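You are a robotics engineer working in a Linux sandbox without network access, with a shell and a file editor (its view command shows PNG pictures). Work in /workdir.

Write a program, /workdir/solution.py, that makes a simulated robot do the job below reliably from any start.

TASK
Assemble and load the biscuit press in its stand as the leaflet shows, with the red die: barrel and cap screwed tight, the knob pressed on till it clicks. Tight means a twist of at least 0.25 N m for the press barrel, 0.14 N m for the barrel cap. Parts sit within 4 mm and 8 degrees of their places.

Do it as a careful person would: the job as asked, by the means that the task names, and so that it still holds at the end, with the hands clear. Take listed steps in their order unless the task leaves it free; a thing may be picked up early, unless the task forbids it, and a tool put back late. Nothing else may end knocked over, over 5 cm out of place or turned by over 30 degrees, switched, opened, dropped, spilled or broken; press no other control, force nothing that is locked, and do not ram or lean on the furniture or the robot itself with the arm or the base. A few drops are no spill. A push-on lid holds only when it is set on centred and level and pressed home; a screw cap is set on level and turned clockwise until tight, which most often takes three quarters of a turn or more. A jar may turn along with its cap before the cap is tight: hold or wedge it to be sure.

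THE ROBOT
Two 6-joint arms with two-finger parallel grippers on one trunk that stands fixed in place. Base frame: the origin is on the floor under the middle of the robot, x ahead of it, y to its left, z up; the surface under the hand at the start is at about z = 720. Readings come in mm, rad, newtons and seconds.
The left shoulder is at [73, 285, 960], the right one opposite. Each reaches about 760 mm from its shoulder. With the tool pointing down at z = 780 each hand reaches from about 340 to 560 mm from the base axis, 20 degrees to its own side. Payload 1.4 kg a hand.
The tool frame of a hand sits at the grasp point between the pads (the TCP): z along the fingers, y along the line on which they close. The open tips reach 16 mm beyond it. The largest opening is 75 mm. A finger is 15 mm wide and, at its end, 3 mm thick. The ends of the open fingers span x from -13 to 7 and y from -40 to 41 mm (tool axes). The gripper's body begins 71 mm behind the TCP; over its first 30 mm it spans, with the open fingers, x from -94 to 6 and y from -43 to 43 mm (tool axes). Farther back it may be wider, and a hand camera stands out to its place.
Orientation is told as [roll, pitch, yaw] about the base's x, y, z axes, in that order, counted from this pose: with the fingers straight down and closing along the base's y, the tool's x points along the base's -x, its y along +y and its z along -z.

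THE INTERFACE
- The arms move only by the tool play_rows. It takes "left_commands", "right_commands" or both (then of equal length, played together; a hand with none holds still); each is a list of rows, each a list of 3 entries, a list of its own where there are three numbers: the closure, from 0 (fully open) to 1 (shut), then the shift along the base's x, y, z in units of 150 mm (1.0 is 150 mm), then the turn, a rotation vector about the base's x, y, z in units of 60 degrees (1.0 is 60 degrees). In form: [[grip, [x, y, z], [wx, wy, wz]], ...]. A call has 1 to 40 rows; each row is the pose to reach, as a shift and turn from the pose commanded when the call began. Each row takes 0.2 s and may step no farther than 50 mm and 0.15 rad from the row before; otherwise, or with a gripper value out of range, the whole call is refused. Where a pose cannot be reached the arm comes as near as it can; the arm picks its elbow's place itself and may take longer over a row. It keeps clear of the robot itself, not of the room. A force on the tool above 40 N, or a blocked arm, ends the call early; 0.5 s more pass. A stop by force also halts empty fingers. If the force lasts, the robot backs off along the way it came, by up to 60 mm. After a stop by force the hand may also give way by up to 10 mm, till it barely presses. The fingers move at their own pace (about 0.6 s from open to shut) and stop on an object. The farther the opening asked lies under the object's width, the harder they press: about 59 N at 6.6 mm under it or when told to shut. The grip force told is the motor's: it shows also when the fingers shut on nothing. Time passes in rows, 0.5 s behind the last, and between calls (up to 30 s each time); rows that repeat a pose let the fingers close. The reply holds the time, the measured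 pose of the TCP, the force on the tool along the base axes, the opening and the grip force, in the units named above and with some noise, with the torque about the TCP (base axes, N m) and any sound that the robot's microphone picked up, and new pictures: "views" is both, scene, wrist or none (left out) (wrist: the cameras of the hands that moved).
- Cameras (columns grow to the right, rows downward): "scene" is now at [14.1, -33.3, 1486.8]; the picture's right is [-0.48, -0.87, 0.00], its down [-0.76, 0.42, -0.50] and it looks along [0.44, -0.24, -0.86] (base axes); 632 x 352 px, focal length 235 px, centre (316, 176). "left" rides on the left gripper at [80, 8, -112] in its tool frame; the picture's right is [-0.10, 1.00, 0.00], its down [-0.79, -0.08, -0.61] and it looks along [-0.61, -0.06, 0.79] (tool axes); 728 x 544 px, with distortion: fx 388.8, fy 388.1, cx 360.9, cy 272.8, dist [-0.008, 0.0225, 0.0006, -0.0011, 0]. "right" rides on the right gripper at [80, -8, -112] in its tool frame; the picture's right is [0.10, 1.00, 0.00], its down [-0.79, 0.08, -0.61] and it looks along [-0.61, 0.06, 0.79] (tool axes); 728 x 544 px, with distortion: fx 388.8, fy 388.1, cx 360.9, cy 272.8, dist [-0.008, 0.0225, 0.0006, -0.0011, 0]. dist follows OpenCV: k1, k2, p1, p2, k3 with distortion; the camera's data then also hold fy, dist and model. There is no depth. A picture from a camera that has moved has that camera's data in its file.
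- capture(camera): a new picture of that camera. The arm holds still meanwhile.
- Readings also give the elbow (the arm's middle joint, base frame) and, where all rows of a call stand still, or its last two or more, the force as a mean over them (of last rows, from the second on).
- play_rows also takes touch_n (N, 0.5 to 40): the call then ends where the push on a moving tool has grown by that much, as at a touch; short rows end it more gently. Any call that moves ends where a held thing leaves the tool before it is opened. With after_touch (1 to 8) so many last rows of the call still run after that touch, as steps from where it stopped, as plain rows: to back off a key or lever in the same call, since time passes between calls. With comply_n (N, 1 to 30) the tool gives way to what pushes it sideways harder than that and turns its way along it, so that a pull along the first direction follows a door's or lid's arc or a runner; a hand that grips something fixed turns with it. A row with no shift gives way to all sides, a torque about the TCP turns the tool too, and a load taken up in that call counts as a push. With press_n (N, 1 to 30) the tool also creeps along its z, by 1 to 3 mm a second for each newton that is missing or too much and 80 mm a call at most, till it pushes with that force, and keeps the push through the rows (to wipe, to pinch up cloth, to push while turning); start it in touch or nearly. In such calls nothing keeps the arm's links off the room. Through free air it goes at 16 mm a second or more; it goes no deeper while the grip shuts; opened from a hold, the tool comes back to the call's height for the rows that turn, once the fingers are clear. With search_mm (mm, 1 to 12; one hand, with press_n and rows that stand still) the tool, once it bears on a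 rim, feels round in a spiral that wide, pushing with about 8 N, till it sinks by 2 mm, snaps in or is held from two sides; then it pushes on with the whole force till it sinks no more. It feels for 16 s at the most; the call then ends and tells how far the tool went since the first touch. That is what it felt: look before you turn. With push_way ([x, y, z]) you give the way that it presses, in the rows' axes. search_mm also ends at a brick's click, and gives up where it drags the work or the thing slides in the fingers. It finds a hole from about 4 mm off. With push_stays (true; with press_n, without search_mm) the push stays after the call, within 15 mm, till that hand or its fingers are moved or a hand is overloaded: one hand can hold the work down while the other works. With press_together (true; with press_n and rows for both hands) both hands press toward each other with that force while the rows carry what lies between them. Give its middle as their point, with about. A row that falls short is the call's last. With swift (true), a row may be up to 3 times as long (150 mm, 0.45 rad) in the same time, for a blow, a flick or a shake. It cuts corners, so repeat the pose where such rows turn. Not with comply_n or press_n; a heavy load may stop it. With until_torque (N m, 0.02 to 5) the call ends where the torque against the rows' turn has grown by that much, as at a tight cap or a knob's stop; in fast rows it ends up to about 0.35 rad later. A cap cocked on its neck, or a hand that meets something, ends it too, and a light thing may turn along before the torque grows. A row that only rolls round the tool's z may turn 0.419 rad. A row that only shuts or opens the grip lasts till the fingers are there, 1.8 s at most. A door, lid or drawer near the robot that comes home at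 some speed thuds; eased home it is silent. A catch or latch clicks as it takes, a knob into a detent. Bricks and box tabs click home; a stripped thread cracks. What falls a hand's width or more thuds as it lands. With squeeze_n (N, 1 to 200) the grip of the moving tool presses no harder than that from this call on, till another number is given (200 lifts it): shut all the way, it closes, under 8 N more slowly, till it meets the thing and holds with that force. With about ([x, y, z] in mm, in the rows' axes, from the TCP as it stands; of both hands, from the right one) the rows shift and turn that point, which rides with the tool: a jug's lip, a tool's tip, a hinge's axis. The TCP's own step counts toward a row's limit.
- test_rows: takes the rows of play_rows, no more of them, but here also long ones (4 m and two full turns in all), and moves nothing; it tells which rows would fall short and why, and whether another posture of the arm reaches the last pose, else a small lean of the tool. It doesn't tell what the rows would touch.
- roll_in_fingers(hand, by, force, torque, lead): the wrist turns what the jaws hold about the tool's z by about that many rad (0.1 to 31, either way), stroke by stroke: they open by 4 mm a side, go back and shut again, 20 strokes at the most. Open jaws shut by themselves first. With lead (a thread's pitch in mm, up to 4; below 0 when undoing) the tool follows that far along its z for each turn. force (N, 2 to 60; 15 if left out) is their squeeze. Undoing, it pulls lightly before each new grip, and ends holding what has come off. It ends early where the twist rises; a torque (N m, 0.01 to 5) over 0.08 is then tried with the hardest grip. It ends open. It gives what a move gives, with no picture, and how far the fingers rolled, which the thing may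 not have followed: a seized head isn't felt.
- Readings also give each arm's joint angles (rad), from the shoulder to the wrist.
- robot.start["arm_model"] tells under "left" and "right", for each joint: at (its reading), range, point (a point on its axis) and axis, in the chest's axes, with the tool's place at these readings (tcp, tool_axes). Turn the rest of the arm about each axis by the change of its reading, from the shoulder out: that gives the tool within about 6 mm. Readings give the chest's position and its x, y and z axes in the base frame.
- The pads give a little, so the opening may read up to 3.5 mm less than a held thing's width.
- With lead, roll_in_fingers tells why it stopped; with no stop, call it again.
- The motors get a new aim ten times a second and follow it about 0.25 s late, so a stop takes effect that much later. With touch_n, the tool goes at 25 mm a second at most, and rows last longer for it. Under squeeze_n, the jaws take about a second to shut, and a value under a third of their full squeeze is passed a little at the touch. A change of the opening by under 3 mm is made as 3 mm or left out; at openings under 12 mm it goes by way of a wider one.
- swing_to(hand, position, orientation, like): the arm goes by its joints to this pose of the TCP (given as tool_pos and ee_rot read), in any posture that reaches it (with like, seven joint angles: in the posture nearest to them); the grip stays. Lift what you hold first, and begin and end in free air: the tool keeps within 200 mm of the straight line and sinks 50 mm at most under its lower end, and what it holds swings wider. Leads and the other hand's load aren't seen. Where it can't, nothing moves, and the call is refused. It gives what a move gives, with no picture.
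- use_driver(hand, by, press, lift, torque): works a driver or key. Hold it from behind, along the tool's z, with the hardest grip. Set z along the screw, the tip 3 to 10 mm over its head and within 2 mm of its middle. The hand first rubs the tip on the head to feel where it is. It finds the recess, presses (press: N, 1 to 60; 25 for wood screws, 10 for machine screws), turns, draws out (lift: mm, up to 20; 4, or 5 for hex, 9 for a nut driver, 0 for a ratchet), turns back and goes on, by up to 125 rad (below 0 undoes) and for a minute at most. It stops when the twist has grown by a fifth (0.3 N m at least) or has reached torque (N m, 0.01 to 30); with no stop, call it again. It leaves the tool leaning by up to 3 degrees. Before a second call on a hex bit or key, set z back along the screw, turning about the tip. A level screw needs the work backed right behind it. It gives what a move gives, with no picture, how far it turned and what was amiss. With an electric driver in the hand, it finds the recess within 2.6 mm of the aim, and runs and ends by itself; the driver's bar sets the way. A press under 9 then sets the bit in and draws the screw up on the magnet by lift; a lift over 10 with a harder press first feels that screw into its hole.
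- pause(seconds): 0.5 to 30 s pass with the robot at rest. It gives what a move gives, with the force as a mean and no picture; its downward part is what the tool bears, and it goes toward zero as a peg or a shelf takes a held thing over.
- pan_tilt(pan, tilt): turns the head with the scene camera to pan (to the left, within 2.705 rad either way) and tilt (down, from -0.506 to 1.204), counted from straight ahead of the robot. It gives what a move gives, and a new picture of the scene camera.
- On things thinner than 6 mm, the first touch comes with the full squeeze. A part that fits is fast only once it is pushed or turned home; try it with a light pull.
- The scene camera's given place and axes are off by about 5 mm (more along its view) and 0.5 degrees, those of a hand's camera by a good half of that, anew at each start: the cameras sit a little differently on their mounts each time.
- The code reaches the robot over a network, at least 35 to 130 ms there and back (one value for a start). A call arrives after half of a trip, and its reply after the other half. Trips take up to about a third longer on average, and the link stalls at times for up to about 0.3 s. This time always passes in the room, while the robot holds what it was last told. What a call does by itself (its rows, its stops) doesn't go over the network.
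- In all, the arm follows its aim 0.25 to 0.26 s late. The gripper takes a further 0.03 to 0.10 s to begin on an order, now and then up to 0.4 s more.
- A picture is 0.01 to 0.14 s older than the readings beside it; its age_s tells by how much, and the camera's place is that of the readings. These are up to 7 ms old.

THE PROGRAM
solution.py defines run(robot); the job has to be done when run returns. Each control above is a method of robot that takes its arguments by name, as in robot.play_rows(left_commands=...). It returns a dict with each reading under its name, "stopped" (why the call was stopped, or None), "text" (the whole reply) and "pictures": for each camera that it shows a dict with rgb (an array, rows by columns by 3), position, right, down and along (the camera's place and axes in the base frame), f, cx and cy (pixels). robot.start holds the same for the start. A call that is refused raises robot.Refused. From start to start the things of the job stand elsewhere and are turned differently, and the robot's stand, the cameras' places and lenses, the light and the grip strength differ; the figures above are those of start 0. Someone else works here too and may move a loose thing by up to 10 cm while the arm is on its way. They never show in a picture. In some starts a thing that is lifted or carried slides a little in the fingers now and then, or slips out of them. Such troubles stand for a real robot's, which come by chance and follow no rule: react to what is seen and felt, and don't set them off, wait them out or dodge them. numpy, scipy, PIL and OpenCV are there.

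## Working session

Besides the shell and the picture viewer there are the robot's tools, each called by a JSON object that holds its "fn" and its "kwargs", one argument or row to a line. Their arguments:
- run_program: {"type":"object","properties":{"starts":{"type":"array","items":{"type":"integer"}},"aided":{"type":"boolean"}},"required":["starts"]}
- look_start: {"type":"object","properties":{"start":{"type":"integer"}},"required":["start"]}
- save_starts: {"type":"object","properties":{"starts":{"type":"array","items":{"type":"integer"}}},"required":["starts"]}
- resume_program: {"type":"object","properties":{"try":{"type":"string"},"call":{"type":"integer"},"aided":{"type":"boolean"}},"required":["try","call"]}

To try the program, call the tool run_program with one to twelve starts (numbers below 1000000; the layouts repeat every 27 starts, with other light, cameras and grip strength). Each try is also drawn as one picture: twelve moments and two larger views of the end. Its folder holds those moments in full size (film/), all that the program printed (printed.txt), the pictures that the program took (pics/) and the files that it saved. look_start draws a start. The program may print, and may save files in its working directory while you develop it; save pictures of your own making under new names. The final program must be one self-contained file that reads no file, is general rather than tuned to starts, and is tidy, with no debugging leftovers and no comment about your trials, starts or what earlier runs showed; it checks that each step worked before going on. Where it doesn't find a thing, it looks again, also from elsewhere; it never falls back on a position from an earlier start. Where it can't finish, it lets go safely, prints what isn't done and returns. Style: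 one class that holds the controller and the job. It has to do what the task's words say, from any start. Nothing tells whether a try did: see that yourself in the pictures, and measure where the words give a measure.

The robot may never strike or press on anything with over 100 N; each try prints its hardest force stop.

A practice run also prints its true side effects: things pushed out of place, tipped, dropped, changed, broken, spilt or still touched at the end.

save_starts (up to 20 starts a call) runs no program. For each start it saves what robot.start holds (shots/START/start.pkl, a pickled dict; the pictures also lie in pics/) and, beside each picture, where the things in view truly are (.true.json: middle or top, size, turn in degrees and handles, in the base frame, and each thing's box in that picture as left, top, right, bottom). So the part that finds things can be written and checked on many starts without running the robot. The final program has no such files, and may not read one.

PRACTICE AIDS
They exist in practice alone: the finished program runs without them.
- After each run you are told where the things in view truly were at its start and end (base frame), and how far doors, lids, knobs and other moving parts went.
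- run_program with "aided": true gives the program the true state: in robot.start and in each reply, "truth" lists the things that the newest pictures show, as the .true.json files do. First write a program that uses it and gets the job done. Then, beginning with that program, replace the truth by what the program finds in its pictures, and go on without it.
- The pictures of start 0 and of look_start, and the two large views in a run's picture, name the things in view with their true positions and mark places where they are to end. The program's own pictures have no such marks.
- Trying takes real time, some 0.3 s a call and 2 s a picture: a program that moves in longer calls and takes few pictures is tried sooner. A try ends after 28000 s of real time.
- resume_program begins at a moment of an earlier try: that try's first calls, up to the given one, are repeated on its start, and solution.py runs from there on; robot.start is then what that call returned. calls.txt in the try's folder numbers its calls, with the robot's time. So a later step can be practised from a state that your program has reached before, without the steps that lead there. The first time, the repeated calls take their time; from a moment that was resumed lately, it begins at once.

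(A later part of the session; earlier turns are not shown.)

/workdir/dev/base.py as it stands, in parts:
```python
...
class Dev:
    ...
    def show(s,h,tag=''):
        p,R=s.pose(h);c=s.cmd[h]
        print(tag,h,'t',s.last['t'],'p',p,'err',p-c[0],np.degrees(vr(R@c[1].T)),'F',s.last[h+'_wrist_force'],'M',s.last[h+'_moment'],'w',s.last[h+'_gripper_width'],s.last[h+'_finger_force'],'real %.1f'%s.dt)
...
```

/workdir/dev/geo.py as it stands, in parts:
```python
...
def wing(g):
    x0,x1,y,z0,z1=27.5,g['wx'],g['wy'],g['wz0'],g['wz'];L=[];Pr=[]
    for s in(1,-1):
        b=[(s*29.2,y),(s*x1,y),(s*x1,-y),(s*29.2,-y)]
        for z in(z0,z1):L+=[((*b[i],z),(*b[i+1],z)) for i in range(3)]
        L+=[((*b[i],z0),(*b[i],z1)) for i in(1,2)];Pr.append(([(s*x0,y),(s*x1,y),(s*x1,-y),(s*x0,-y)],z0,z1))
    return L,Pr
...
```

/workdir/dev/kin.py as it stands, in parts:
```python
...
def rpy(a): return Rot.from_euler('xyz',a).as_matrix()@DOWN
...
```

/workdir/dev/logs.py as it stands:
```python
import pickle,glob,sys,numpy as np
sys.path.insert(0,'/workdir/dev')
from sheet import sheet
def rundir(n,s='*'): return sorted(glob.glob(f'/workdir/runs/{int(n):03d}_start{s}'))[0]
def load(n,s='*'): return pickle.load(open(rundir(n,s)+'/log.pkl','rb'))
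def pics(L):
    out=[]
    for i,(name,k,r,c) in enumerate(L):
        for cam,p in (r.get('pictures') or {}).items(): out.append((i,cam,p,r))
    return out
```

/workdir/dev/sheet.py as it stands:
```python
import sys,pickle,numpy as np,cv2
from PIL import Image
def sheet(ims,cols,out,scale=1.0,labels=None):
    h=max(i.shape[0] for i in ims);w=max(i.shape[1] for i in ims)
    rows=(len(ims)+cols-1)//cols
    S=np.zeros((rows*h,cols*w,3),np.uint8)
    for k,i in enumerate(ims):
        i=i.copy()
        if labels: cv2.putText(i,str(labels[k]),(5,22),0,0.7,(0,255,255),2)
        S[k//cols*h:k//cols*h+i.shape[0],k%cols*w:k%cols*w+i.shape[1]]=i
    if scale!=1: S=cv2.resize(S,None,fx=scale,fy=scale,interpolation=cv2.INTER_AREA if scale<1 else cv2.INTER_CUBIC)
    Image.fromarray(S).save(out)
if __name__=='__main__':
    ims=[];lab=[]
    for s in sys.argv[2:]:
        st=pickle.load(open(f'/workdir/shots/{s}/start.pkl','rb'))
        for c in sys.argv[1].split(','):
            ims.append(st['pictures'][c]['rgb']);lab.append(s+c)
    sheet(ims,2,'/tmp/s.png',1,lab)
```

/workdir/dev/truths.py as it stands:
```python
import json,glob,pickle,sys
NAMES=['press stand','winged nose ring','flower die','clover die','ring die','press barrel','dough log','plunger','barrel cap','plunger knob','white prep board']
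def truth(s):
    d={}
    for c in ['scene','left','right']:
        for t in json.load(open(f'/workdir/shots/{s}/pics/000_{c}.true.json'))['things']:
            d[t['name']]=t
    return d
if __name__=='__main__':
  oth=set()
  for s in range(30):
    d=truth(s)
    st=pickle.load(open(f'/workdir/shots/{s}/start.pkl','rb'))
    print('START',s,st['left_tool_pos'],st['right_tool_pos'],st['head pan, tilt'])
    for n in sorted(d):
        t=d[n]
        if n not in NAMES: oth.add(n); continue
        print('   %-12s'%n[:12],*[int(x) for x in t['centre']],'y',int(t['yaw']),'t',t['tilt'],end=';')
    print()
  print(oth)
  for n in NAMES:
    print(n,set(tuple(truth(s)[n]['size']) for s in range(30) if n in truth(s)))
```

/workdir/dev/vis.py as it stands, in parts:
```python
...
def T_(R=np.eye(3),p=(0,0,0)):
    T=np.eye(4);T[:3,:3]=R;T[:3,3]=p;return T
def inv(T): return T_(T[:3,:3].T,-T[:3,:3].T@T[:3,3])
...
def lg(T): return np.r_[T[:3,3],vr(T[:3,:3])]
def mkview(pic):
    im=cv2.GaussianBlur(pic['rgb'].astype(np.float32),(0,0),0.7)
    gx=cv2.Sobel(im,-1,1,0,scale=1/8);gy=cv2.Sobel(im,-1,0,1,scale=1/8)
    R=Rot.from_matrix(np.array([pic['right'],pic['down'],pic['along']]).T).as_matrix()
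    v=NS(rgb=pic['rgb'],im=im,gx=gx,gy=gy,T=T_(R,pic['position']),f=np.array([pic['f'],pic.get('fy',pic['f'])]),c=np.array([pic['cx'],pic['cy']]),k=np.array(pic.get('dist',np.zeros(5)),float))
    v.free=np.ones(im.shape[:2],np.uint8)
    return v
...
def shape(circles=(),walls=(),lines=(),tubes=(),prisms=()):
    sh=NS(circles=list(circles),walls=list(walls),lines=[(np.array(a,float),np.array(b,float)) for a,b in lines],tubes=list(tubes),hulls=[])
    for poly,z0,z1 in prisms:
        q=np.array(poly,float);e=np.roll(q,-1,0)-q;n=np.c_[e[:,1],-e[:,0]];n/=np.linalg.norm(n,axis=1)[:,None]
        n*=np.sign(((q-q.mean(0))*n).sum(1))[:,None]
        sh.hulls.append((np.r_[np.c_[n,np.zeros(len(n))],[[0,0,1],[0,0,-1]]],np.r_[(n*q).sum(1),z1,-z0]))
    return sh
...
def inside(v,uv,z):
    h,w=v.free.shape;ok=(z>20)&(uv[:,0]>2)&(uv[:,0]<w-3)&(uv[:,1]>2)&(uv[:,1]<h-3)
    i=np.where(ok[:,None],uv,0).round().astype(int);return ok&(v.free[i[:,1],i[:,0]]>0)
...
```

```bash
mkdir -p /workdir/dev/src; cd /workdir/dev/src
cat > 1_geometry.py <<'E'
"""Assemble and load the biscuit press: ring, red die, barrel, dough, plunger, cap, knob.

Every picture is matched against edge models of the parts. One Kalman filter holds the poses
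of the parts together with the errors of both arms and of the cameras, so the robot calibrates
itself while it works. Grasps and paths are planned against the filter's world. Lengths are in
mm, angles in rad; a pose is a 4 x 4 matrix, and most helpers also take stacks of poses.
"""
from itertools import product
from types import SimpleNamespace as Record

import cv2
import numpy as np
from numpy.linalg import inv, norm, solve
from scipy.spatial import ConvexHull
from scipy.spatial.transform import Rotation

DEG = np.pi / 180
X, Y, Z = np.eye(3)


# ---------------------------------------------------------------- poses

def pose(shift=(0, 0, 0), turn=(0, 0, 0)):
    """The pose with this shift and rotation vector."""
    shift, turn = np.broadcast_arrays(np.asarray(shift, float), np.asarray(turn, float))
    out = np.zeros(shift.shape[:-1] + (4, 4))
    matrices = Rotation.from_rotvec(turn.reshape(-1, 3).copy()).as_matrix()
    out[..., :3, :3] = matrices.reshape(shift.shape + (3,))
    out[..., :3, 3] = shift
    out[..., 3, 3] = 1
    return out


def spin(axis, angle):
    return pose(turn=np.multiply.outer(angle, axis))


def slide(axis, length):
    return pose(np.multiply.outer(length, axis))


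def nudge(step):
    """The pose of a six-vector: shift, then rotation vector."""
    return pose(step[..., :3], step[..., 3:])


def twist(frame):
    """The six-vector of a pose; undoes nudge."""
    return np.concatenate([frame[..., :3, 3], Rotation.from_matrix(frame[..., :3, :3]).as_rotvec()], -1)


def carry(frame, points):
    """Points of a frame, expressed in its parent."""
    return points @ frame[..., :3, :3].swapaxes(-1, -2) + frame[..., None, :3, 3]


def adjoint(frame):
    """Matrix that expresses a small motion of a frame in its parent's coordinates."""
    out = np.zeros((6, 6))
    out[:3, :3] = out[3:, 3:] = frame[:3, :3]
    out[:3, 3:] = np.cross(frame[:3, 3], frame[:3, :3].T).T
    return out


def spread(shift, turn):
    """Covariance of a pose from standard deviations in mm and degrees."""
    return np.diag(np.r_[np.ones(3) * shift, np.ones(3) * turn * DEG] ** 2)


def lean(frame):
    """Angle between a frame's z axis and the vertical."""
    return np.arccos(np.clip(frame[..., 2, 2], -1, 1))


# ---------------------------------------------------------------- arms

SIDE = {"left": 1, "right": -1}
FINGERS_DOWN = spin(Y, np.pi)
JOINT_OFFSETS = [(0, 0, 0), (20, 0, 0), (0, 0, 264), (245, 0, 60), (0, 0, -74), (0, 0, 0)]
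JOINT_AXES = np.array([Z, Y, Y, Y, X, Z])
JOINT_ZEROS = np.array([0, 0, -np.pi / 2, -np.pi / 2, 0, 0])
JOINT_MIN = np.array([-2.0, -1.535, 0.35, -1.535, -1.535, -2.059])
JOINT_MAX = np.array([2.0, 2.059, 3.054, 1.535, 1.535, 2.059])
JOINT_FLEX = np.array([0, 0.04, 0.02, 0.45, 1.0, 0]) * DEG     # per N m of load
SHOULDER_PLAY = 0.12 * DEG
TOOL = pose((-44, 0, -166.3)) @ FINGERS_DOWN
LINK_MASSES = [(1, (0, 0, 132), 1.5), (2, (122, 0, 30), 1.0), (3, (0, 0, -37), 0.8),
               (5, (0, 0, -41), 0.7), (5, (-124, 0, -55), 0.1)]    # joint, centre, kg


def shoulder(hand):
    return np.array([60, 300.0 * SIDE[hand], 960])


def joint_frames(hand, joints, errors=None):
    """Poses of the six joints after their turns; errors are extra poses ahead of each joint."""
    frame, frames = pose(shoulder(hand)), []
    for j in range(6):
        frame = frame @ pose(JOINT_OFFSETS[j])
        if errors is not None:
            frame = frame @ errors[j]
        frame = frame @ spin(JOINT_AXES[j], joints[..., j] + JOINT_ZEROS[j])
        frames.append(frame)
    return frames


def forward(hand, joints):
    """Tool pose of the ideal arm, as the robot reads and is commanded."""
    return joint_frames(hand, joints)[-1] @ TOOL


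def backward(hand, tool):
    """Joint angles of the ideal arm for a tool pose; out of reach, the elbow leaves its range."""
    flange = tool @ inv(TOOL)
    wrist = flange[..., :3, 3] - shoulder(hand)
    swing = np.arctan2(wrist[..., 1], wrist[..., 0])
    rest = spin(Z, -swing) @ flange
    pitch = np.arctan2(rest[..., 0, 2], rest[..., 2, 2])
    out = np.hypot(wrist[..., 0], wrist[..., 1]) - 20 + 74 * np.sin(pitch)
    up = wrist[..., 2] + 74 * np.cos(pitch)
    upper, fore = 264, np.hypot(245, 60)
    bend = np.arccos(np.clip((out**2 + up**2 - upper**2 - fore**2) / (2 * upper * fore), -1, 1))
    lift = np.arctan2(out, up) - np.arctan2(fore * np.sin(bend), upper + fore * np.cos(bend))
    elbow = bend + np.arctan2(60, 245)
    return np.stack([swing, lift, elbow, pitch + np.pi - lift - elbow,
                     np.arcsin(np.clip(-rest[..., 1, 2], -1, 1)),
                     np.arctan2(rest[..., 1, 0], rest[..., 1, 1])], -1)


def joint_room(joints):
    """Angle left to the nearest joint limit."""
    return np.minimum(joints - JOINT_MIN, JOINT_MAX - joints).min(-1)


def sag(hand, joints):
    """How far the arm's own weight bends each joint beyond its reading."""
    frames, torque = joint_frames(hand, joints), np.zeros(np.shape(joints))
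    for link, centre, mass in LINK_MASSES:
        centre = frames[link][..., :3, :] @ (*centre, 1)
        for j in range(1, link + 1):
            arm, axis = centre - frames[j][..., :3, 3], frames[j][..., :3, :3] @ JOINT_AXES[j]
            torque[..., j] += 9.81e-3 * mass * (arm[..., 0] * axis[..., 1] - arm[..., 1] * axis[..., 0])
    return torque * JOINT_FLEX


def finger_hulls(width):
    """Corner points of the convex pieces of the gripper, in the tool frame."""
    tip = [(5.5, 0, 16), (5.9, 2.6, 16.3), (-8.2, 0, 15), (-8.2, 2.6, 15)]
    middle = [(6, 0, -11.5), (6.1, 7.4, -11.5), (-31, 0, -11.5), (-31, 4, -11.5)]
    root = [(6.4, 0, -50), (6.4, 23.2, -50), (-64, 0, -50), (-64, 20, -50)]
    plate = list(product((-94, 9), (-3, 25), (-72, -60)))
    pieces = [(np.array(piece, float) + (0, width / 2, 0)) * (1, side, 1)
              for piece in (tip + middle, middle + root, root + plate) for side in (1, -1)]
    return pieces + [np.array(list(product((-94, 9), (-44, 44), (-101, -60))), float)]


def hand_balls(width):
    """Balls (x, y, z, radius) that fill the gripper, its camera and the wrist."""
    finger = [(3.7, 1.5, 14.5, 1.7), (-1.5, 1.5, 14.2, 1.7), (-6.6, 1.5, 13.5, 1.7)]
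    for z, thick, back in ((8, 4, -14), (0, 5.4, -21), (-11, 7.4, -31), (-23, 12, -41),
                           (-36, 17, -52), (-52, 23, -68)):
        finger += [(x, thick / 2, z, thick / 2) for x in np.linspace(6 - thick / 2, back + thick / 2, 4)]
    finger += [(x, y, -68, 7) for x in np.linspace(-88, 3, 6) for y in (2, 18)]
    finger = np.array(finger) + (0, width / 2, 0, 0)
    body = [(x, y, -80, 16) for x in np.linspace(-80, -8, 4) for y in (-29, 0, 29)]
    body += [(-44, 0, -120, 42), (-44, 0, -166, 42), (20, 0, -125, 22), (50, 0, -130, 22), (87, 0, -120, 33)]
    return np.vstack([finger, finger * (1, -1, 1, 1), body])

E
cat > 2_models.py <<'E'

# ---------------------------------------------------------------- models

BOARD_TOP, TABLE_TOP = 730.0, 720.0
BOARD_HALF = np.array([360.0, 140.0])


def outline(corners, z):
    """The sides of a level polygon as line segments."""
    return [((*a, z), (*b, z)) for a, b in zip(corners, np.roll(corners, -1, 0))]


def rectangle(x0, x1, y0, y1):
    return [(x0, y0), (x1, y0), (x1, y1), (x0, y1)]


def prism(corners, z0, z1):
    return [(*corner, z) for corner in corners for z in (z0, z1)]


def rings(*circles, count=8):
    """Points on level circles (radius, z) round the z axis."""
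    angles = np.arange(count) * 2 * np.pi / count
    return np.vstack([np.c_[r * np.cos(angles), r * np.sin(angles), np.full(count, z)] for r, z in circles])


def along(lines, step):
    """Points and tangents spaced along line segments."""
    points, tangents = [np.zeros((0, 3))], [np.zeros((0, 3))]
    for a, b in np.array(lines, float):
        count = max(1, int(norm(b - a) / step))
        points.append(a + np.outer((np.arange(count) + 0.5) / count, b - a))
        tangents.append(np.tile((b - a) / norm(b - a), (count, 1)))
    return np.vstack(points), np.vstack(tangents)


def model(circles=(), lines=(), walls=(), tubes=(), hulls=(), tints=(), step=2.0, **more):
    """A thing in its own frame (z up from its foot).

    circles (r, z), lines (a, b) and the sides of walls (r, z0, z1) show as edges in a picture;
    tubes (inner r, outer r, z0, z1) and convex hulls are its solid; tints pair a colour with
    points that show it.
    """
    points, tangents = along(lines, step)
    for r, z in circles:
        circle = rings((r, z), count=int(2 * np.pi * r / step))
        points, tangents = np.vstack([points, circle]), np.vstack([tangents, np.cross(Z, circle) / r])
    skin = [rings((r, z0), (r, (z0 + z1) / 2), (r, z1), count=12) for _, r, z0, z1 in tubes]
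    skin = np.vstack(skin + [np.array(hull, float) for hull in hulls] or [points])
    planes = [np.unique(ConvexHull(hull).equations.round(5), axis=0) for hull in hulls]
    centre = (skin.min(0) + skin.max(0)) / 2
    return Record(points=points, tangents=tangents, walls=walls, tubes=tubes, planes=planes, tints=tints,
                  skin=skin, centre=centre, size=norm(skin - centre, axis=1).max(), **more)


def board_model():
    top = rectangle(-359.6, 359.6, -139.6, 139.6)
    inner, outer = (along(outline(rectangle(-360 - d, 360 + d, -140 - d, 140 + d), 0), 50)[0] for d in (-14, 12))
    return model(lines=outline(top, -0.9), hulls=[prism(top, -10, -0.9)], step=6,
                 tints=[("pale", inner), ("dim", outer)])


def stand_model():
    base = rectangle(-74.15, 74.15, -54.4, 54.4)
    block = np.array([(47.8, 4.9), (47.8, 33.7), (10, 33.7), (34.6, 4.9)])
    blocks = [block * signs for signs in product((1, -1), repeat=2)]
    lines = outline(base, 0.5) + outline(base, 15.5)
    lines += [side for corners in blocks for z in (16.55, 28) for side in outline(corners, z)]
    return model(lines=lines, hulls=[prism(base, 0.5, 15.5)] + [prism(b, 16.55, 28) for b in blocks], step=3,
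                 tints=[("dim", np.array(list(product((-65, -30, 30, 65), (-45, -18, 18, 45), (15,)))))])


def ring_model():
    wings = [rectangle(side * 28.5, side * 43.6, -3.7, 3.7) for side in (1, -1)]
    lines = [side for wing in wings for z in (0.3, 15.8) for side in outline(wing, z)[:3]]
    lines += [((*corner, 0.3), (*corner, 15.8)) for wing in wings for corner in wing[1:3]]
    return model(circles=[(28.62, 24.3), (26.33, 24.3), (28.7, 0.3), (18, 5), (25.4, 5)], lines=lines,
                 walls=[(29, 1, 23)], tubes=[(26.3, 28.6, 0.3, 24.3), (18, 28, 0.3, 5)],
                 hulls=[prism(wing, 0.3, 15.8) for wing in wings],
                 tints=[("steel", rings((27, 12), (20, 3)))], rests=(0, 90, 180))


def die_model(colour):
    return model(circles=[(23.93, 7.9), (23.68, 0.75)], walls=[(24, 2, 6)], tubes=[(0, 23.7, 0.75, 7.9)],
                 tints=[(colour, rings((20, 6), (4, 8)))], rests=(0,))


MODELS = {
    "board": board_model(),
    "stand": stand_model(),
    "green die": die_model("green"),
    "yellow die": die_model("yellow"),
    "die": die_model("red"),
    "knob": model(circles=[(17.5, 25.8), (17.7, 16.2), (11.5, 0.3)], walls=[(17.8, 17, 24), (11.7, 1, 14)],
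                  tubes=[(0, 17.5, 16.2, 25.8), (0, 11.5, 0, 16.2), (0, 10, 25.8, 28.5)],
                  tints=[("red", rings((14, 21), (7, 8)))], rests=(0, 75, 90, 180)),
    "dough": model(circles=[(18.9, 69.3), (18.9, 0.7)], walls=[(20, 3, 67)], tubes=[(0, 18.9, 0.7, 69.3)],
                   tints=[("yellow", rings((15, 8), (15, 35), (15, 62), count=6))], rests=(0, 90)),
    "cap": model(circles=[(28.9, 18.7), (28.7, 0.2), (6.9, 19)], walls=[(28.9, 2, 17)],
                 tubes=[(0, 28.7, 0.2, 18.7)], tints=[("dark", rings((24, 5), (20, 15)))], rests=(0, 90, 180)),
    "barrel": model(circles=[(24.47, 0), (24.47, 99.7), (21.5, 0), (21.5, 99.7), (26.8, 44.9), (26.8, 74.9)],
                    walls=[(24.6, 3, 43), (24.6, 77, 97), (27, 47, 73)],
                    tubes=[(21.5, 24.47, 0, 99.7), (21.5, 26.8, 44.9, 74.9)],
                    tints=[("dark", rings((10, 56), (10, 64), count=6))], rests=(0, 90, 180)),
    "ring": ring_model(),
    "plunger": model(circles=[(20.26, 12.1), (20.5, 0.3), (3, 66.3)], walls=[(20.7, 1, 11), (4.9, 14, 62)],
                     tubes=[(0, 20.26, 0.3, 12.1), (0, 4.9, 12.1, 63), (0, 3, 63, 66.3)],
                     tints=[("steel", rings((16, 8), (1, 45)))], rests=(0, 90, 106)),
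}

# The counters behind and to the right of the work table, and what stands on them, in the board's frame.
SURROUNDINGS = model(hulls=[prism(rectangle(-900, 900, 235, 900), -300, 145),
                            prism(rectangle(-900, 900, 285, 900), 0, 420),
                            prism(rectangle(390, 900, -120, 900), -300, 145),
                            prism(rectangle(460, 900, -120, 900), 0, 220)])


def finger_model(width):
    """The fingers' edges as their own camera sees them."""
    chains = np.array([[(5.9, 2.6, 16.3), (6.1, 7.4, -11.5), (6.35, 23.2, -50)],
                       [(5, 0, 15.9), (-8.2, 0, 14.8), (-44, 1.6, -28.4)]]) + (0, width / 2, 0)
    return model(lines=[chain[i:i + 2] * (1, side, 1) for chain in chains for i in (0, 1) for side in (1, -1)])


def distance(shape, points):
    """Lower bound of the distance from points (in the shape's frame) to its solid; negative inside."""
    out = np.full(points.shape[:-1], np.inf)
    radius, z = np.hypot(points[..., 0], points[..., 1]), points[..., 2]
    for _, outer, z0, z1 in shape.tubes:
        out = np.minimum(out, np.maximum(radius - outer, np.maximum(z0 - z, z - z1)))
    for planes in shape.planes:
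        out = np.minimum(out, (points @ planes[:, :3].T + planes[:, 3]).max(-1))
    return out


def hidden(shape, points, eye, skin=0.25):
    """Which of the points the shape hides from the eye; all in the shape's frame."""
    rays, out = eye - points, np.zeros(len(points), bool)
    a = (rays[:, :2] ** 2).sum(1) + 1e-12
    b, c = (points[:, :2] * rays[:, :2]).sum(1), (points[:, :2] ** 2).sum(1)
    with np.errstate(all="ignore"):
        for inner, outer, z0, z1 in shape.tubes:
            ends = (np.array([[z0 + skin], [z1 - skin]]) - points[:, 2]) / rays[:, 2]
            first, last = np.maximum(ends.min(0), 0), np.minimum(ends.max(0), 1)
            t = np.array([first, last, np.clip(-b / a, first, last)])
            radius = np.sqrt(a * t * t + 2 * b * t + c)
            out |= (first < last) & (radius[2] < outer - skin) & (radius.max(0) > inner + skin * (inner > 0))
        for planes in shape.planes:
            rate = rays @ planes[:, :3].T
            t = -(points @ planes[:, :3].T + planes[:, 3] + skin) / rate
            out |= np.where(rate < 0, t, 0).max(1).clip(0) < np.where(rate >= 0, t, 1).min(1).clip(None, 1)
    return out

E
cd /workdir; python - <<'E'
import pickle,sys
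sys.path.insert(0,'dev')
from vis import *
V,OB,GEO=pickle.load(open('dev/ba.pkl','rb'))
for k,g in GEO.items():print(k,{p:round(float(x),2) for p,x in g.items()})
X,M,NOM=pickle.load(open('dev/fing.pkl','rb'));print(X.round(2))
for s in range(0,30,4):
    st=pickle.load(open(f'shots/{s}/start.pkl','rb'));h='left'
    print(np.round(lg(inv(NOM[h])@inv(T_(rpy(st[h+'_ee_rot']),st[h+'_tool_pos']))@mkview(st['pictures'][h]).T)*[1,1,1,57,57,57],2), st['pictures']['scene']['f'],st['pictures']['scene'].keys())
E
```

```text
stand {'hb': 16.55, 'xo': 47.77, 'yo': 33.74, 'ys': 4.87, 'xi': 10.0, 'xs': 34.64, 'bx': 74.14, 'by': 54.38, 'zt': 15.51}
board {'x': 359.64, 'y': 139.65, 'z': -0.93}
die {'rt': 23.93, 'zt': 7.88, 'rb': 23.68, 'zb': 0.74, 'r': 23.79}
dough {'rt': 18.12, 'zt': 70.18, 'rb': 19.75, 'zb': 1.84, 'r': 20.01}
cap {'rt': 28.86, 'zt': 18.67, 'rb': 28.69, 'zb': 0.37, 'rh': 6.88, 'r': 28.58}
knob {'rt': 17.35, 'zt': 25.8, 'rb': 17.62, 'zb': 16.19, 'rn0': 11.73, 'r': 17.83, 'rn': 11.59}
plunger {'rt': 20.26, 'zt': 12.11, 'rb': 20.71, 'rp': 3.02, 'zp': 66.26, 'r': 20.69, 'rr': 4.89}
ring {'rt': 28.62, 'zt': 24.33, 'ri': 26.33, 'rb': 29.08, 'rh': 18.03, 'zf': 5.29, 'rf': 25.37, 'r': 28.77, 'wx': 43.59, 'wy': 3.59, 'wz0': 0.28, 'wz': 15.82}
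barrel {'re': 24.47, 'z0': 0.03, 'z1': 99.66, 'ri': 21.52, 'rb': 26.94, 'b0': 44.93, 'b1': 74.89, 'r': 24.59, 'rw': 27.31}
[[ 5.910e+00  2.620e+00  1.626e+01]
 [ 6.090e+00  7.390e+00 -1.150e+01]
 [ 6.350e+00  2.321e+01 -5.000e+01]
 [ 9.000e+00  2.300e+01 -6.300e+01]
 [ 5.040e+00  0.000e+00  1.590e+01]
 [-8.160e+00 -1.000e-02  1.483e+01]
 [-4.400e+01  1.570e+00 -2.838e+01]]
[ 0.15 -0.27 -0.19  0.04 -0.   -0.03] 235.2 dict_keys(['position', 'right', 'down', 'along', 'f', 'cx', 'cy', 'age_s', 'rgb'])
[ 0.    0.36  0.2   0.03 -0.08  0.06] 268.1 dict_keys(['position', 'right', 'down', 'along', 'f', 'cx', 'cy', 'age_s', 'rgb'])
[-0.34 -0.13  0.31 -0.    0.05 -0.01] 267.2 dict_keys(['position', 'right', 'down', 'along', 'f', 'cx', 'cy', 'age_s', 'rgb'])
[-0.2   0.09  0.61 -0.    0.1   0.05] 248.9 dict_keys(['position', 'right', 'down', 'along', 'f', 'cx', 'cy', 'age_s', 'rgb'])
[ 0.2  -0.11  0.15 -0.08 -0.   -0.02] 219.6 dict_keys(['position', 'right', 'down', 'along', 'f', 'cx', 'cy', 'age_s', 'rgb'])
[ 0.2  -0.34  0.26  0.02  0.06 -0.02] 219.6 dict_keys(['position', 'right', 'down', 'along', 'f', 'cx', 'cy', 'age_s', 'rgb'])
[ 0.12  0.15  0.2   0.   -0.02 -0.05] 213.1 dict_keys(['position', 'right', 'down', 'along', 'f', 'cx', 'cy', 'age_s', 'rgb'])
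[-0.37 -0.23  0.14  0.05  0.03 -0.  ] 210.6 dict_keys(['position', 'right', 'down', 'along', 'f', 'cx', 'cy', 'age_s', 'rgb'])
```

```bash
cd /workdir/dev/src
sed -i 's/"dough": model(circles=\[(18.9, 69.3), (18.9, 0.7)\], walls=\[(20, 3, 67)\], tubes=\[(0, 18.9, 0.7, 69.3)\],/"dough": model(circles=[(18.6, 69.6), (19.4, 1.2)], walls=[(20, 3, 67)], tubes=[(0, 18.6, 1.2, 69.6)],/' 2_models.py
cat > 3_vision.py <<'E'

# ---------------------------------------------------------------- pictures

def ramp(values, low, high):
    return np.clip((values - low) / (high - low), 0, 1)


def make_view(picture):
    """A picture with its lens, gradients and colour classes; free marks the usable pixels."""
    image = cv2.GaussianBlur(picture["rgb"].astype(np.float32), (0, 0), 0.7)
    red, green, blue = cv2.split(image)
    bright = np.maximum(np.maximum(red, green), blue) + 10
    level = bright / np.percentile(np.minimum(green, red), 92)
    tints = {"red": ramp((red - np.maximum(green, blue)) / bright, 0.25, 0.4),
             "green": ramp((green - np.maximum(red, blue)) / bright, 0.04, 0.14)}
    tints["yellow"] = ramp((np.minimum(red, green) - blue) / bright, 0.16, 0.26) * (1 - tints["red"])
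    plain = 1 - np.maximum.reduce(list(tints.values()))
    tints.update(dark=ramp(level, 0.62, 0.45) * plain, dim=ramp(level, 0.9, 0.7),
                 steel=ramp(level, 0.25, 0.45) * plain, pale=ramp(level, 0.6, 0.8))
    return Record(dx=cv2.Sobel(image, -1, 1, 0, scale=1 / 8), dy=cv2.Sobel(image, -1, 0, 1, scale=1 / 8),
                  focal=np.float32([picture["f"], picture.get("fy", picture["f"])]),
                  centre=np.float32([picture["cx"], picture["cy"]]),
                  lens=np.float32(picture.get("dist", np.zeros(5))),
                  free=np.ones(red.shape, np.uint8), tints=tints, flows={}, ahead=None, seen={})


def camera_pose(picture):
    axes = np.array([picture["right"], picture["down"], picture["along"]], float).T
    return pose(picture["position"], Rotation.from_matrix(axes).as_rotvec())


def project(view, points):
    """Pixels of points in the camera's frame."""
    depth = np.maximum(points[..., 2], 1)
    x, y = points[..., 0] / depth, points[..., 1] / depth
    k1, k2, p1, p2, _ = view.lens
    r = np.minimum(x * x + y * y, 3)
    gain = 1 + r * (k1 + r * k2) + 2 * (p1 * y + p2 * x).clip(-0.01, 0.01)
    return np.stack([x * gain + p2 * r, y * gain + p1 * r], -1) * view.focal + view.centre


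def sample(image, pixels):
    """Image values at an (m, n, 2) array of pixels; zero outside."""
    return cv2.remap(image, np.float32(pixels).clip(-9, 9999), None, cv2.INTER_LINEAR)


def cover(view, free, points):
    """Clear the mask where a convex piece lies, given by its corners in the camera's frame."""
    if points[:, 2].min() > 5:
        corners = cv2.convexHull(project(view, points).round().astype(np.int32))
        cv2.fillConvexPoly(free, corners, 0)
        cv2.polylines(free, [corners], True, 0, 5)


def flow(view, blur):
    """Edge directions as doubled-angle vectors of about unit length, blurred."""
    if blur not in view.flows:
        if blur:
            view.flows[blur] = cv2.GaussianBlur(flow(view, 0), (0, 0), blur)
        else:
            xx, yy, xy = (view.dx**2).mean(2), (view.dy**2).mean(2), (view.dx * view.dy).mean(2)
            weight = view.free / (xx + yy + 6 + cv2.GaussianBlur(xx + yy, (0, 0), 3))
            view.flows[blur] = np.dstack([(xx - yy) * weight, 2 * xy * weight])
    return view.flows[blur]


def edges(shape, eye):
    """Edge points and tangents of a shape that it does not itself hide from the eye."""
    sides = []
    for r, z0, z1 in shape.walls:
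        opening = np.arccos(r / max(r, np.hypot(eye[0], eye[1])))
        for angle in np.arctan2(eye[1], eye[0]) + np.array([opening, -opening]):
            sides.append([(r * np.cos(angle), r * np.sin(angle), z) for z in (z0, z1)])
    points, tangents = (np.vstack(pair) for pair in zip((shape.points, shape.tangents), along(sides, 2)))
    shown = ~hidden(shape, points, eye)
    return points[shown], tangents[shown]


def sight(view, shape, frame, others):
    """The edges of a shape at a pose (camera frame) that the picture can show."""
    points, tangents = edges(shape, inv(frame)[:3, 3])
    seen = carry(frame, points)
    pixels = project(view, seen)
    shown = (seen[:, 2] > 30) & (pixels > 3).all(1) & (pixels < np.array(view.free.shape[::-1]) - 4).all(1)
    free = sample(view.free, pixels[None])[0] > 0
    shown &= free if view.ahead is None else free | (seen @ view.ahead[:3] + view.ahead[3] > 0)
    for other, other_frame in others:
        back = inv(other_frame)
        shown[shown] = ~hidden(other, carry(back, seen[shown]), back[:3, 3], -0.3)
    return points[shown], tangents[shown]


def image_normals(view, frame, points, tangents):
    pixels = project(view, carry(frame, points))
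    way = project(view, carry(frame, points + 0.1 * tangents)) - pixels
    return pixels, way[:, ::-1] * (-1, 1) / (norm(way, axis=1, keepdims=True) + 1e-9)


def thin(points, tangents, most):
    keep = np.linspace(0, len(points) - 1, min(most, len(points))).astype(int)
    return points[keep], tangents[keep]


def colour_votes(view, shape, frames, free):
    """For each pose: the summed colour agreement of the shape's tint points, and how many show."""
    agree, shown = np.zeros((2, len(frames)))
    for tint, points in shape.tints:
        pixels = project(view, carry(np.float32(frames), np.float32(points)))
        usable = sample(free, pixels)
        agree += (sample(view.tints[tint], pixels) * usable).sum(1)
        shown += usable.sum(1)
    return agree, shown


def edge_votes(view, frames, middle, points, tangents, blur, free):
    """For poses near a middle one: the summed edge agreement of the points, and how many show."""
    x, y = image_normals(view, middle, points, tangents)[1].T
    pixels = project(view, carry(np.float32(frames), np.float32(points)))
    found, usable = sample(flow(view, blur), pixels), sample(free, pixels)
    return (found[..., 0] * usable) @ (x * x - y * y) + (found[..., 1] * usable) @ (2 * x * y), usable.sum(1)


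def pixel_slopes(view, frame, points, normals):
    """How a small motion of the frame moves each point's pixel along its normal."""
    seen = carry(frame, points)
    pull = normals * view.focal / seen[:, 2:]
    pull = np.c_[pull, -(pull * seen[:, :2]).sum(1) / seen[:, 2]] @ frame[:3, :3]
    return np.c_[pull, np.cross(points, pull)]


def anneal(view, shape, guess, cov, others):
    """Coarse pose search: ever narrower random draws from the prior, kept by edges and colour."""
    points, tangents = thin(*sight(view, shape, guess, others), 110)
    if len(points) < 12:
        return guess
    root = np.linalg.cholesky(cov)
    slopes = pixel_slopes(view, guess, points, image_normals(view, guess, points, tangents)[1])
    doubt = np.sqrt(((slopes @ root) ** 2).sum(1).mean())
    chance, best, width = np.random.default_rng(0), np.zeros((1, 6)), 1.3
    while doubt * width > 1.2:
        count = int(np.clip(150 * doubt * width, 600, 6000))
        draws = np.vstack([best, best[chance.integers(len(best), size=count)]
                           + width * chance.standard_normal((count, 6))])
        frames = guess @ nudge(draws @ root.T)
        blur = 4 if doubt * width > 14 else 2.5 if doubt * width > 5 else 1.2
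        score = edge_votes(view, frames, frames[0], points, tangents, blur, view.free)[0] / len(points)
        agree, shown = colour_votes(view, shape, frames, view.free)
        score *= (agree + 2) / (shown + 2) * np.exp(-0.004 * (draws**2).sum(1))
        best, width = draws[np.argsort(-score)[:25]], width * 0.4
    return guess @ nudge(root @ best[0])


def edge_offsets(view, pixels, normals, reach):
    """The three strongest edges across each pixel's normal: their offsets and weights."""
    steps = np.arange(-reach - 1, reach + 1.01, 0.5)
    line = pixels[:, None] + steps[:, None] * normals[:, None]
    dx, dy = sample(view.dx, line), sample(view.dy, line)
    x, y = normals[:, 0, None, None], normals[:, 1, None, None]
    across, aside = (np.sqrt((g**2).mean(2)) for g in (dx * x + dy * y, dy * x - dx * y))
    before, here, after = across[:, :-2], across[:, 1:-1], across[:, 2:]
    peak = (here > before) & (here >= after) & (here > 1.2) & (aside[:, 1:-1] < 0.5 * here + 0.3)
    offsets = steps[1:-1] + 0.25 * (before - after) / np.minimum(before - 2 * here + after, -1e-6)
    order = np.argsort(-here * peak, 1)[:, :3]
    return np.take_along_axis(offsets * peak, order, 1), np.take_along_axis(ramp(here, 0, 8) * peak, order, 1)


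def fit(view, shape, guess, cov, others=()):
    """Fit a shape to a picture from a prior pose (camera frame); None if too little of it shows."""
    prior, frame = inv(cov), anneal(view, shape, guess, cov, others)
    for reach, scale in ((4, 2), (3, 1.2), (2, 0.7)):
        points, tangents = sight(view, shape, frame, others)
        if len(points) < 16:
            return None
        pixels, normals = image_normals(view, frame, points, tangents)
        offsets, strengths = edge_offsets(view, pixels, normals, reach)
        slopes, rows = pixel_slopes(view, frame, points, normals), np.arange(len(points))
        for _ in range(4):
            misses = offsets - ((project(view, carry(frame, points)) - pixels) * normals).sum(1)[:, None]
            weights = strengths / (1 + (misses / scale) ** 2) ** 2
            miss, weight = misses[rows, weights.argmax(1)], weights.max(1)
            information = prior + slopes.T @ (slopes * weight[:, None])
            pull = slopes.T @ (weight * miss) - prior @ twist(inv(guess) @ frame)
            frame = frame @ nudge(solve(information, pull))
    step = twist(inv(guess) @ frame)
    agree, shown = colour_votes(view, shape, frame[None], view.free)
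    support = np.mean((abs(miss) < 1) * ramp(weight, 0, 0.25)) * (agree[0] + 3) / (shown[0] + 3)
    return Record(frame=frame, cov=inv(information), count=len(points), support=support,
                  surprise=step @ prior @ step)

E
cat > 4_filter.py <<'E'

# ---------------------------------------------------------------- the robot and its job

LINK_DOUBT = [spread(2, 0.35 + 1.1 * axis) for axis in JOINT_AXES]
GOOD_SUPPORT = 0.42


class BiscuitPress:
    """Sees, plans and moves, and with that does the job."""

    def __init__(self, robot):
        self.robot = robot
        self.reply = robot.start
        self.joints = {hand: backward(hand, self.reading(hand)) for hand in SIDE}
        self.play = dict.fromkeys(SIDE, 0.0)
        self.command = {hand: self.reading(hand) for hand in SIDE}
        self.opening = {hand: robot.start[hand + "_gripper_width"] for hand in SIDE}
        self.views = []
        links = [*range(6), "tool", "jitter", "camera"]
        names = [*product(SIDE, links), "scene", *MODELS]
        self.slots = {name: slice(6 * i, 6 * i + 6) for i, name in enumerate(names)}
        self.cov = np.zeros((6 * len(names), 6 * len(names)))
        self.frames, self.parents = {}, {}
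        for hand in SIDE:
            for j in range(6):
                self.believe((hand, j), pose(), LINK_DOUBT[j])
            self.believe((hand, "tool"), pose(), spread(0.7, 0.2))
            self.believe((hand, "jitter"), pose(), spread(0.2, 0.04))
            mount = inv(self.reading(hand)) @ camera_pose(robot.start["pictures"][hand])
            self.believe((hand, "camera"), mount, spread((2, 2, 4), 0.2), hand)

    # ------------------------------------------------------------ the filter

    def believe(self, name, frame, cov, parent=None):
        """Start a frame afresh at this pose in its parent."""
        slot = self.slots[name]
        self.frames[name], self.parents[name] = frame, parent
        self.cov[slot, :] = self.cov[:, slot] = 0
        self.cov[slot, slot] = cov

    def loosen(self, name, cov):
        self.cov[self.slots[name], self.slots[name]] += cov

    def attach(self, name, parent, cov):
        """Let a thing ride with another parent from where it is now."""
        self.believe(name, inv(self.world(parent)) @ self.world(name), cov, parent)

    def things(self):
        return [name for name in MODELS if name in self.frames]

    def held(self, hand):
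        return next((name for name in self.things() if self.parents[name] == hand), None)

    def true_arm(self, hand, joints):
        """Bent joint angles, joint frames and tool pose of the real arm at these readings."""
        bent = joints + sag(hand, joints)
        bent[..., 0] += self.play[hand]
        frames = joint_frames(hand, bent, [self.frames[hand, j] for j in range(6)])
        return bent, frames, frames[-1] @ TOOL @ self.frames[hand, "tool"] @ self.frames[hand, "jitter"]

    def aim(self, hand, tool):
        """The joint readings at which the real tool has this pose."""
        joints = backward(hand, tool)
        for _ in range(3):
            joints = backward(hand, tool @ inv(self.true_arm(hand, joints)[2]) @ forward(hand, joints))
        return joints

    def chain(self, name):
        """The world pose of a frame or hand, and the filter's frames it hangs on with theirs."""
        if name in SIDE:
            bent, frames, tool = self.true_arm(name, self.joints[name])
            links = [((name, j), frames[j] @ spin(JOINT_AXES[j], -bent[j] - JOINT_ZEROS[j])) for j in range(6)]
            return tool, links + [((name, "tool"), tool), ((name, "jitter"), tool)]
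        base, links = self.chain(self.parents[name]) if self.parents[name] else (pose(), [])
        frame = base @ self.frames[name]
        return frame, links + [(name, frame)]

    def world(self, name):
        return self.chain(name)[0]

    def relative(self, camera, name):
        """A thing's pose in a camera's frame, and how it changes with the filter's state."""
        (eye, eye_links), (frame, links) = self.chain(camera), self.chain(name)
        slope = np.zeros((6, len(self.cov)))
        for sign, group in ((1, links), (-1, eye_links)):
            for link, link_frame in group:
                slope[:, self.slots[link]] += sign * adjoint(inv(frame) @ link_frame)
        return inv(eye) @ frame, slope

    def measure(self, view, name, shape=None):
        """Fit a thing in the newest picture; a convincing fit corrects all that it depends on."""
        shape = shape or MODELS[name]
        guess, slope = self.relative(view.camera, name)
        cov = slope @ self.cov @ slope.T + spread(0.12, 0.12 / shape.size / DEG)
        result = fit(view, shape, guess, cov, self.occluders(self.world(view.camera), name))
        if result is None:
            return None
        result.good = result.support > GOOD_SUPPORT and result.surprise < 40
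        if result.good:
            gain = self.cov @ solve(cov, slope).T
            for _ in range(2):
                step = gain @ twist(inv(self.relative(view.camera, name)[0]) @ result.frame)
                for link, frame in self.frames.items():
                    self.frames[link] = frame @ nudge(step[self.slots[link]])
            self.cov -= gain @ (cov - result.cov) @ gain.T
            self.cov = (self.cov + self.cov.T) / 2
        view.seen[name] = result
        return result

    def occluders(self, eye, name):
        """The other things, with their poses in the frame of a camera."""
        return [(MODELS[other], inv(eye) @ self.world(other)) for other in self.things()
                if other not in (name, "board") and name not in SIDE]

    def study(self, hand, picture, fingers=False):
        """Take a hand camera's picture into the filter."""
        view = make_view(picture)
        view.camera = (hand, "camera")
        width = self.reply[hand + "_gripper_width"]
        swing = adjoint(inv(self.world(hand)) @ pose(shoulder(hand)))[:, 5] * 0.6 * SHOULDER_PLAY
        jitter = spread(0.4, 0.15) if self.held(hand) else spread(0.2, 0.04)
        self.believe((hand, "jitter"), pose(), jitter + np.outer(swing, swing))
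        if fingers:
            self.measure(view, hand, finger_model(width))
        mount = self.frames[hand, "camera"]
        for piece in finger_hulls(width):
            cover(view, view.free, carry(inv(mount), piece))
        view.ahead, view.flows = mount[0] - (0, 0, 0, 10), {}
        for name in sorted(self.things(), key=lambda name: (name != "stand", name != "board")):
            if self.parents[name] not in SIDE or self.parents[name] == hand:
                self.measure(view, name)
        view.eye = inv(self.world("board")) @ self.world(view.camera)
        self.views = self.views[-11:] + [view]
        return view

    def reading(self, hand):
        turn = Rotation.from_euler("xyz", self.reply[hand + "_ee_rot"]).as_rotvec()
        return pose(self.reply[hand + "_tool_pos"], turn) @ FINGERS_DOWN

    def note(self, reply):
        """Take in the robot's reply."""
        self.reply = reply
        for hand in SIDE:
            joints = backward(hand, self.reading(hand))
            slack = self.play[hand] - 0.42 * (joints[0] - self.joints[hand][0])
            self.play[hand] = np.clip(slack, -SHOULDER_PLAY, SHOULDER_PLAY)
            self.joints[hand] = joints
        return reply

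E
cat > ../build.py <<'E'
import glob,sys
src=''.join(open(f).read() for f in sorted(glob.glob('/workdir/dev/src/[0-9]*.py')))
open('/workdir/dev/main.py','w').write(src)
if len(sys.argv)>1:
    if sys.argv[1]!='final': src+='\n\n'+open('/workdir/dev/harness.py').read()+'\n'+''.join(open('/workdir/dev/'+a+'.py').read() for a in sys.argv[1:] if a!='dev')
    open('/workdir/solution.py','w').write(src)
E
cd /workdir; python dev/build.py; cat > dev/t_filter.py <<'E'
import sys,time;sys.path.insert(0,'/workdir/dev')
from main import *
from logs import load
from truths import truth
np.set_printoptions(precision=2,suppress=True,linewidth=200)
for s in [9,3,24]:
    L=load(7,s);b=BiscuitPress(Record(start=L[0][2]));T=truth(s)
    tp=lambda n:pose([*T[n]['centre'][:2],730],[0,0,T[n]['yaw']*DEG])
    b.believe('board',tp('white prep board')@pose([4,-3,0],[0,0,.01]),spread((6,6,.01),(.001,.001,1)))
    b.believe('stand',inv(tp('white prep board'))@tp('press stand')@pose([2,-2,0],[0,0,.03]),spread((4,4,.01),(.001,.001,3)),'board')
    n={'left':0,'right':0}
    for name,k,r,c in L[1:]:
        b.note(r)
        for h,p in (r.get('pictures') or {}).items():
            if h=='scene' or r[h+'_gripper_width']<70: continue
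            n[h]+=1;g=b.relative((h,'camera'),'stand')[0];t=time.time()
            v=b.study(h,p,fingers=n[h]<3)
            e=twist(inv(g)@b.relative((h,'camera'),'stand')[0])
            if n[h]<7 or n[h]%5==0:print(s,h,n[h],'%.2fs'%(time.time()-t),e[:3],e[3:]/DEG,{k:'%.2f/%.0f'%(x.support,x.surprise) for k,x in v.seen.items()})
    print(b.world('stand')[:3,3],T['press stand']['centre'])
E
export OMP_NUM_THREADS=1 OPENBLAS_NUM_THREADS=1; python dev/t_filter.py
```

```text
9 left 1 0.22s [-18.74   9.84 -15.77] [-0.4   2.65 -3.81] {'left': '0.86/3', 'stand': '0.55/3', 'board': '0.54/2'}
9 left 2 0.08s [ 2.98 -1.63  5.25] [-1.03 -0.52 -0.49] {'left': '0.77/0', 'stand': '0.72/12', 'board': '0.42/5'}
9 left 3 0.07s [-1.81 -1.67 -1.99] [-0.23  0.4  -0.22] {'stand': '0.49/7', 'board': '0.44/4'}
9 left 4 0.08s [-2.9  -2.54  2.9 ] [-0.73 -0.29  0.06] {'stand': '0.88/12', 'board': '0.80/6'}
9 left 5 0.08s [-0.28 -1.78 -0.83] [-0.26 -0.04 -0.12] {'stand': '0.50/5', 'board': '0.25/1'}
9 left 6 0.08s [-0.21 -0.25  0.13] [-0.1  -0.11 -0.04] {'stand': '0.68/1', 'board': '0.68/2'}
9 left 10 0.08s [-0.13  0.2   0.85] [ 0.08  0.03 -0.08] {'stand': '0.61/4', 'board': '0.45/0'}
9 left 15 0.03s [-0.43  0.87 -0.27] [-0.02  0.05  0.08] {'stand': '0.46/1', 'board': '0.55/2'}
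9 left 20 0.03s [-0.03 -0.09 -0.28] [-0.07  0.03  0.07] {'stand': '0.51/1', 'board': '0.60/0'}
9 right 1 0.17s [-9.65 -1.68  4.37] [-0.57  1.98  0.64] {'right': '0.88/4', 'stand': '0.61/3', 'board': '0.76/9'}
9 right 2 0.08s [ 2.38  0.93 -2.03] [ 0.77 -0.96 -0.22] {'right': '0.85/0', 'stand': '0.78/5', 'board': '0.69/7'}
9 right 3 0.06s [-4.09  0.57  0.31] [0.26 0.39 0.05] {'stand': '0.48/6', 'board': '0.89/2'}
9 right 4 0.03s [ 0.12 -0.63 -0.9 ] [-0.06 -0.05 -0.02] {'stand': '0.57/4', 'board': '0.85/2'}
9 right 5 0.07s [1.7  0.58 1.36] [ 0.3  -0.5  -0.47] {'stand': '0.86/9', 'board': '0.50/4'}
9 right 6 0.04s [-0.28 -0.45 -0.29] [-0.04 -0.06  0.07] {'stand': '0.66/2', 'board': '0.47/1'}
9 right 10 0.06s [0.69 0.97 0.4 ] [0.14 0.02 0.08] {'stand': '0.76/8', 'board': '0.63/2'}
9 right 15 0.03s [-0.64 -0.39  0.26] [0.02 0.04 0.11] {'stand': '0.40/2', 'board': '0.86/1'}
9 right 20 0.06s [ 0.19 -0.2  -0.83] [-0.   -0.07  0.03] {'stand': '0.90/8', 'board': '0.56/2'}
[ 282.37 -103.54  729.99] [284.0, -99.0, 744.0]
3 left 1 0.18s [-11.99   0.24  -7.11] [-1.97  0.69 -0.05] {'left': '0.86/2', 'stand': '0.74/2', 'board': '0.49/2'}
3 left 2 0.08s [-0.61 -1.54 -1.29] [-0.05 -0.11 -0.01] {'left': '0.83/0', 'stand': '0.66/1', 'board': '0.73/1'}
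3 left 3 0.06s [ 0.03 -0.67  0.97] [ 0.   -0.11 -0.14] {'stand': '0.62/8', 'board': '0.96/3'}
3 left 4 0.07s [-0.14 -0.83 -1.1 ] [-0.41 -0.18  0.12] {'stand': '0.67/2', 'board': '0.70/3'}
3 left 5 0.06s [ 0.67  0.02 -0.45] [ 0.02 -0.07 -0.13] {'stand': '0.80/7', 'board': '0.67/8'}
3 left 6 0.06s [-0.7   1.34 -0.75] [ 0.05  0.18 -0.02] {'stand': '0.71/2', 'board': '0.71/5'}
3 left 10 0.04s [ 0.32 -0.17 -0.67] [-0.02  0.02 -0.11] {'stand': '0.74/1', 'board': '0.87/3'}
3 left 15 0.04s [0.77 0.27 0.03] [ 0.03 -0.07 -0.02] {'stand': '0.47/3', 'board': '0.94/4'}
3 left 20 0.04s [ 0.63  1.13 -0.22] [ 0.03 -0.02  0.04] {'stand': '0.68/2', 'board': '0.75/1'}
3 right 1 0.16s [-8.83  0.07 -3.79] [ 0.86  2.11 -1.08] {'right': '0.89/2', 'stand': '0.71/4', 'board': '0.62/8'}
3 right 2 0.09s [4.15 2.35 2.  ] [ 0.79 -1.18  0.01] {'right': '0.89/1', 'stand': '0.81/4', 'board': '0.62/17'}
3 right 3 0.07s [0.32 1.83 2.08] [ 0.56 -0.03 -0.42] {'stand': '0.59/4', 'board': '0.60/9'}
3 right 4 0.07s [-0.4  -1.25  0.68] [-0.1   0.07  0.01] {'stand': '0.83/2', 'board': '0.44/12'}
3 right 5 0.07s [-0.23  0.21 -0.23] [-0.01 -0.06  0.06] {'stand': '0.72/2', 'board': '0.28/2'}
3 right 6 0.07s [ 0.35 -1.12  1.25] [ 0.2  -0.19  0.39] {'stand': '0.65/3', 'board': '0.60/21'}
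3 right 10 0.04s [-0.4  -0.38  0.03] [-0.03 -0.08  0.15] {'stand': '0.84/1', 'board': '0.80/2'}
3 right 15 0.04s [0.55 0.66 0.57] [ 0.03  0.04 -0.03] {'stand': '0.81/5', 'board': '0.85/5'}
3 right 20 0.04s [-1.51 -0.12 -0.03] [-0.01  0.06  0.08] {'stand': '0.69/5', 'board': '0.60/5'}
[ 416.09 -112.57  729.99] [419.0, -108.0, 744.0]
24 left 1 0.19s [-4.46  9.12 -7.57] [ 0.24  1.26 -3.72] {'left': '0.91/3', 'stand': '0.54/2', 'board': '0.77/5'}
24 left 2 0.09s [-1.1  -1.03  1.89] [-0.1  -0.06 -0.09] {'left': '0.79/0', 'stand': '0.52/6', 'board': '0.70/4'}
24 left 3 0.07s [-0.15 -0.7   0.71] [-0.18  0.07  0.04] {'stand': '0.55/3', 'board': '0.55/1'}
24 left 4 0.07s [-0.05 -0.93  0.41] [-0.07  0.02 -0.03] {'stand': '0.49/3', 'board': '0.59/4'}
24 left 5 0.07s [-1.85 -2.63 -0.21] [-0.05  0.17  0.01] {'stand': '0.61/6', 'board': '0.65/7'}
24 left 6 0.07s [ 1.03 -0.49  0.48] [-0.05  0.07 -0.04] {'stand': '0.77/3', 'board': '0.84/1'}
24 left 10 0.07s [ 0.48 -0.11  0.89] [ 0.04 -0.1  -0.06] {'stand': '0.70/3', 'board': '0.55/2'}
24 left 15 0.04s [-0.64  0.39 -0.48] [0.03 0.08 0.04] {'stand': '0.72/3', 'board': '0.59/1'}
24 left 20 0.04s [ 0.08  0.04 -0.47] [-0.02  0.02 -0.02] {'stand': '0.60/1', 'board': '0.61/1'}
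24 right 1 0.17s [ 1.28  5.24 -5.88] [-0.1  -1.3  -0.31] {'right': '0.86/1', 'stand': '0.69/3', 'board': '0.61/4'}
24 right 2 0.08s [-2.91 -1.93  3.74] [-0.15  0.71  0.39] {'right': '0.92/0', 'stand': '0.55/11', 'board': '0.56/3'}
24 right 3 0.07s [-0.28 -0.42  0.05] [-0.01  0.06 -0.  ] {'stand': '0.68/1', 'board': '0.48/1'}
24 right 4 0.07s [-1.62 -0.84  2.66] [-0.09  0.15  0.22] {'stand': '0.82/14', 'board': '0.71/2'}
24 right 5 0.07s [-1.17  0.52 -1.24] [0.03 0.11 0.03] {'stand': '0.74/8', 'board': '0.43/2'}
24 right 6 0.07s [-0.27  1.36  1.47] [0.11 0.05 0.04] {'stand': '0.62/6', 'board': '0.76/2'}
24 right 10 0.06s [-0.47 -0.3  -0.04] [-0.02  0.16  0.14] {'stand': '0.75/1', 'board': '0.72/14'}
24 right 15 0.06s [-0.19 -0.23  0.43] [ 0.04 -0.03  0.05] {'stand': '0.75/4', 'board': '0.74/3'}
24 right 20 0.03s [-0.17 -0.23  0.29] [-0.06  0.04 -0.04] {'stand': '0.79/4', 'board': '0.55/1'}
[460.98 -51.71 729.99] [461.0, -52.0, 744.0]
```

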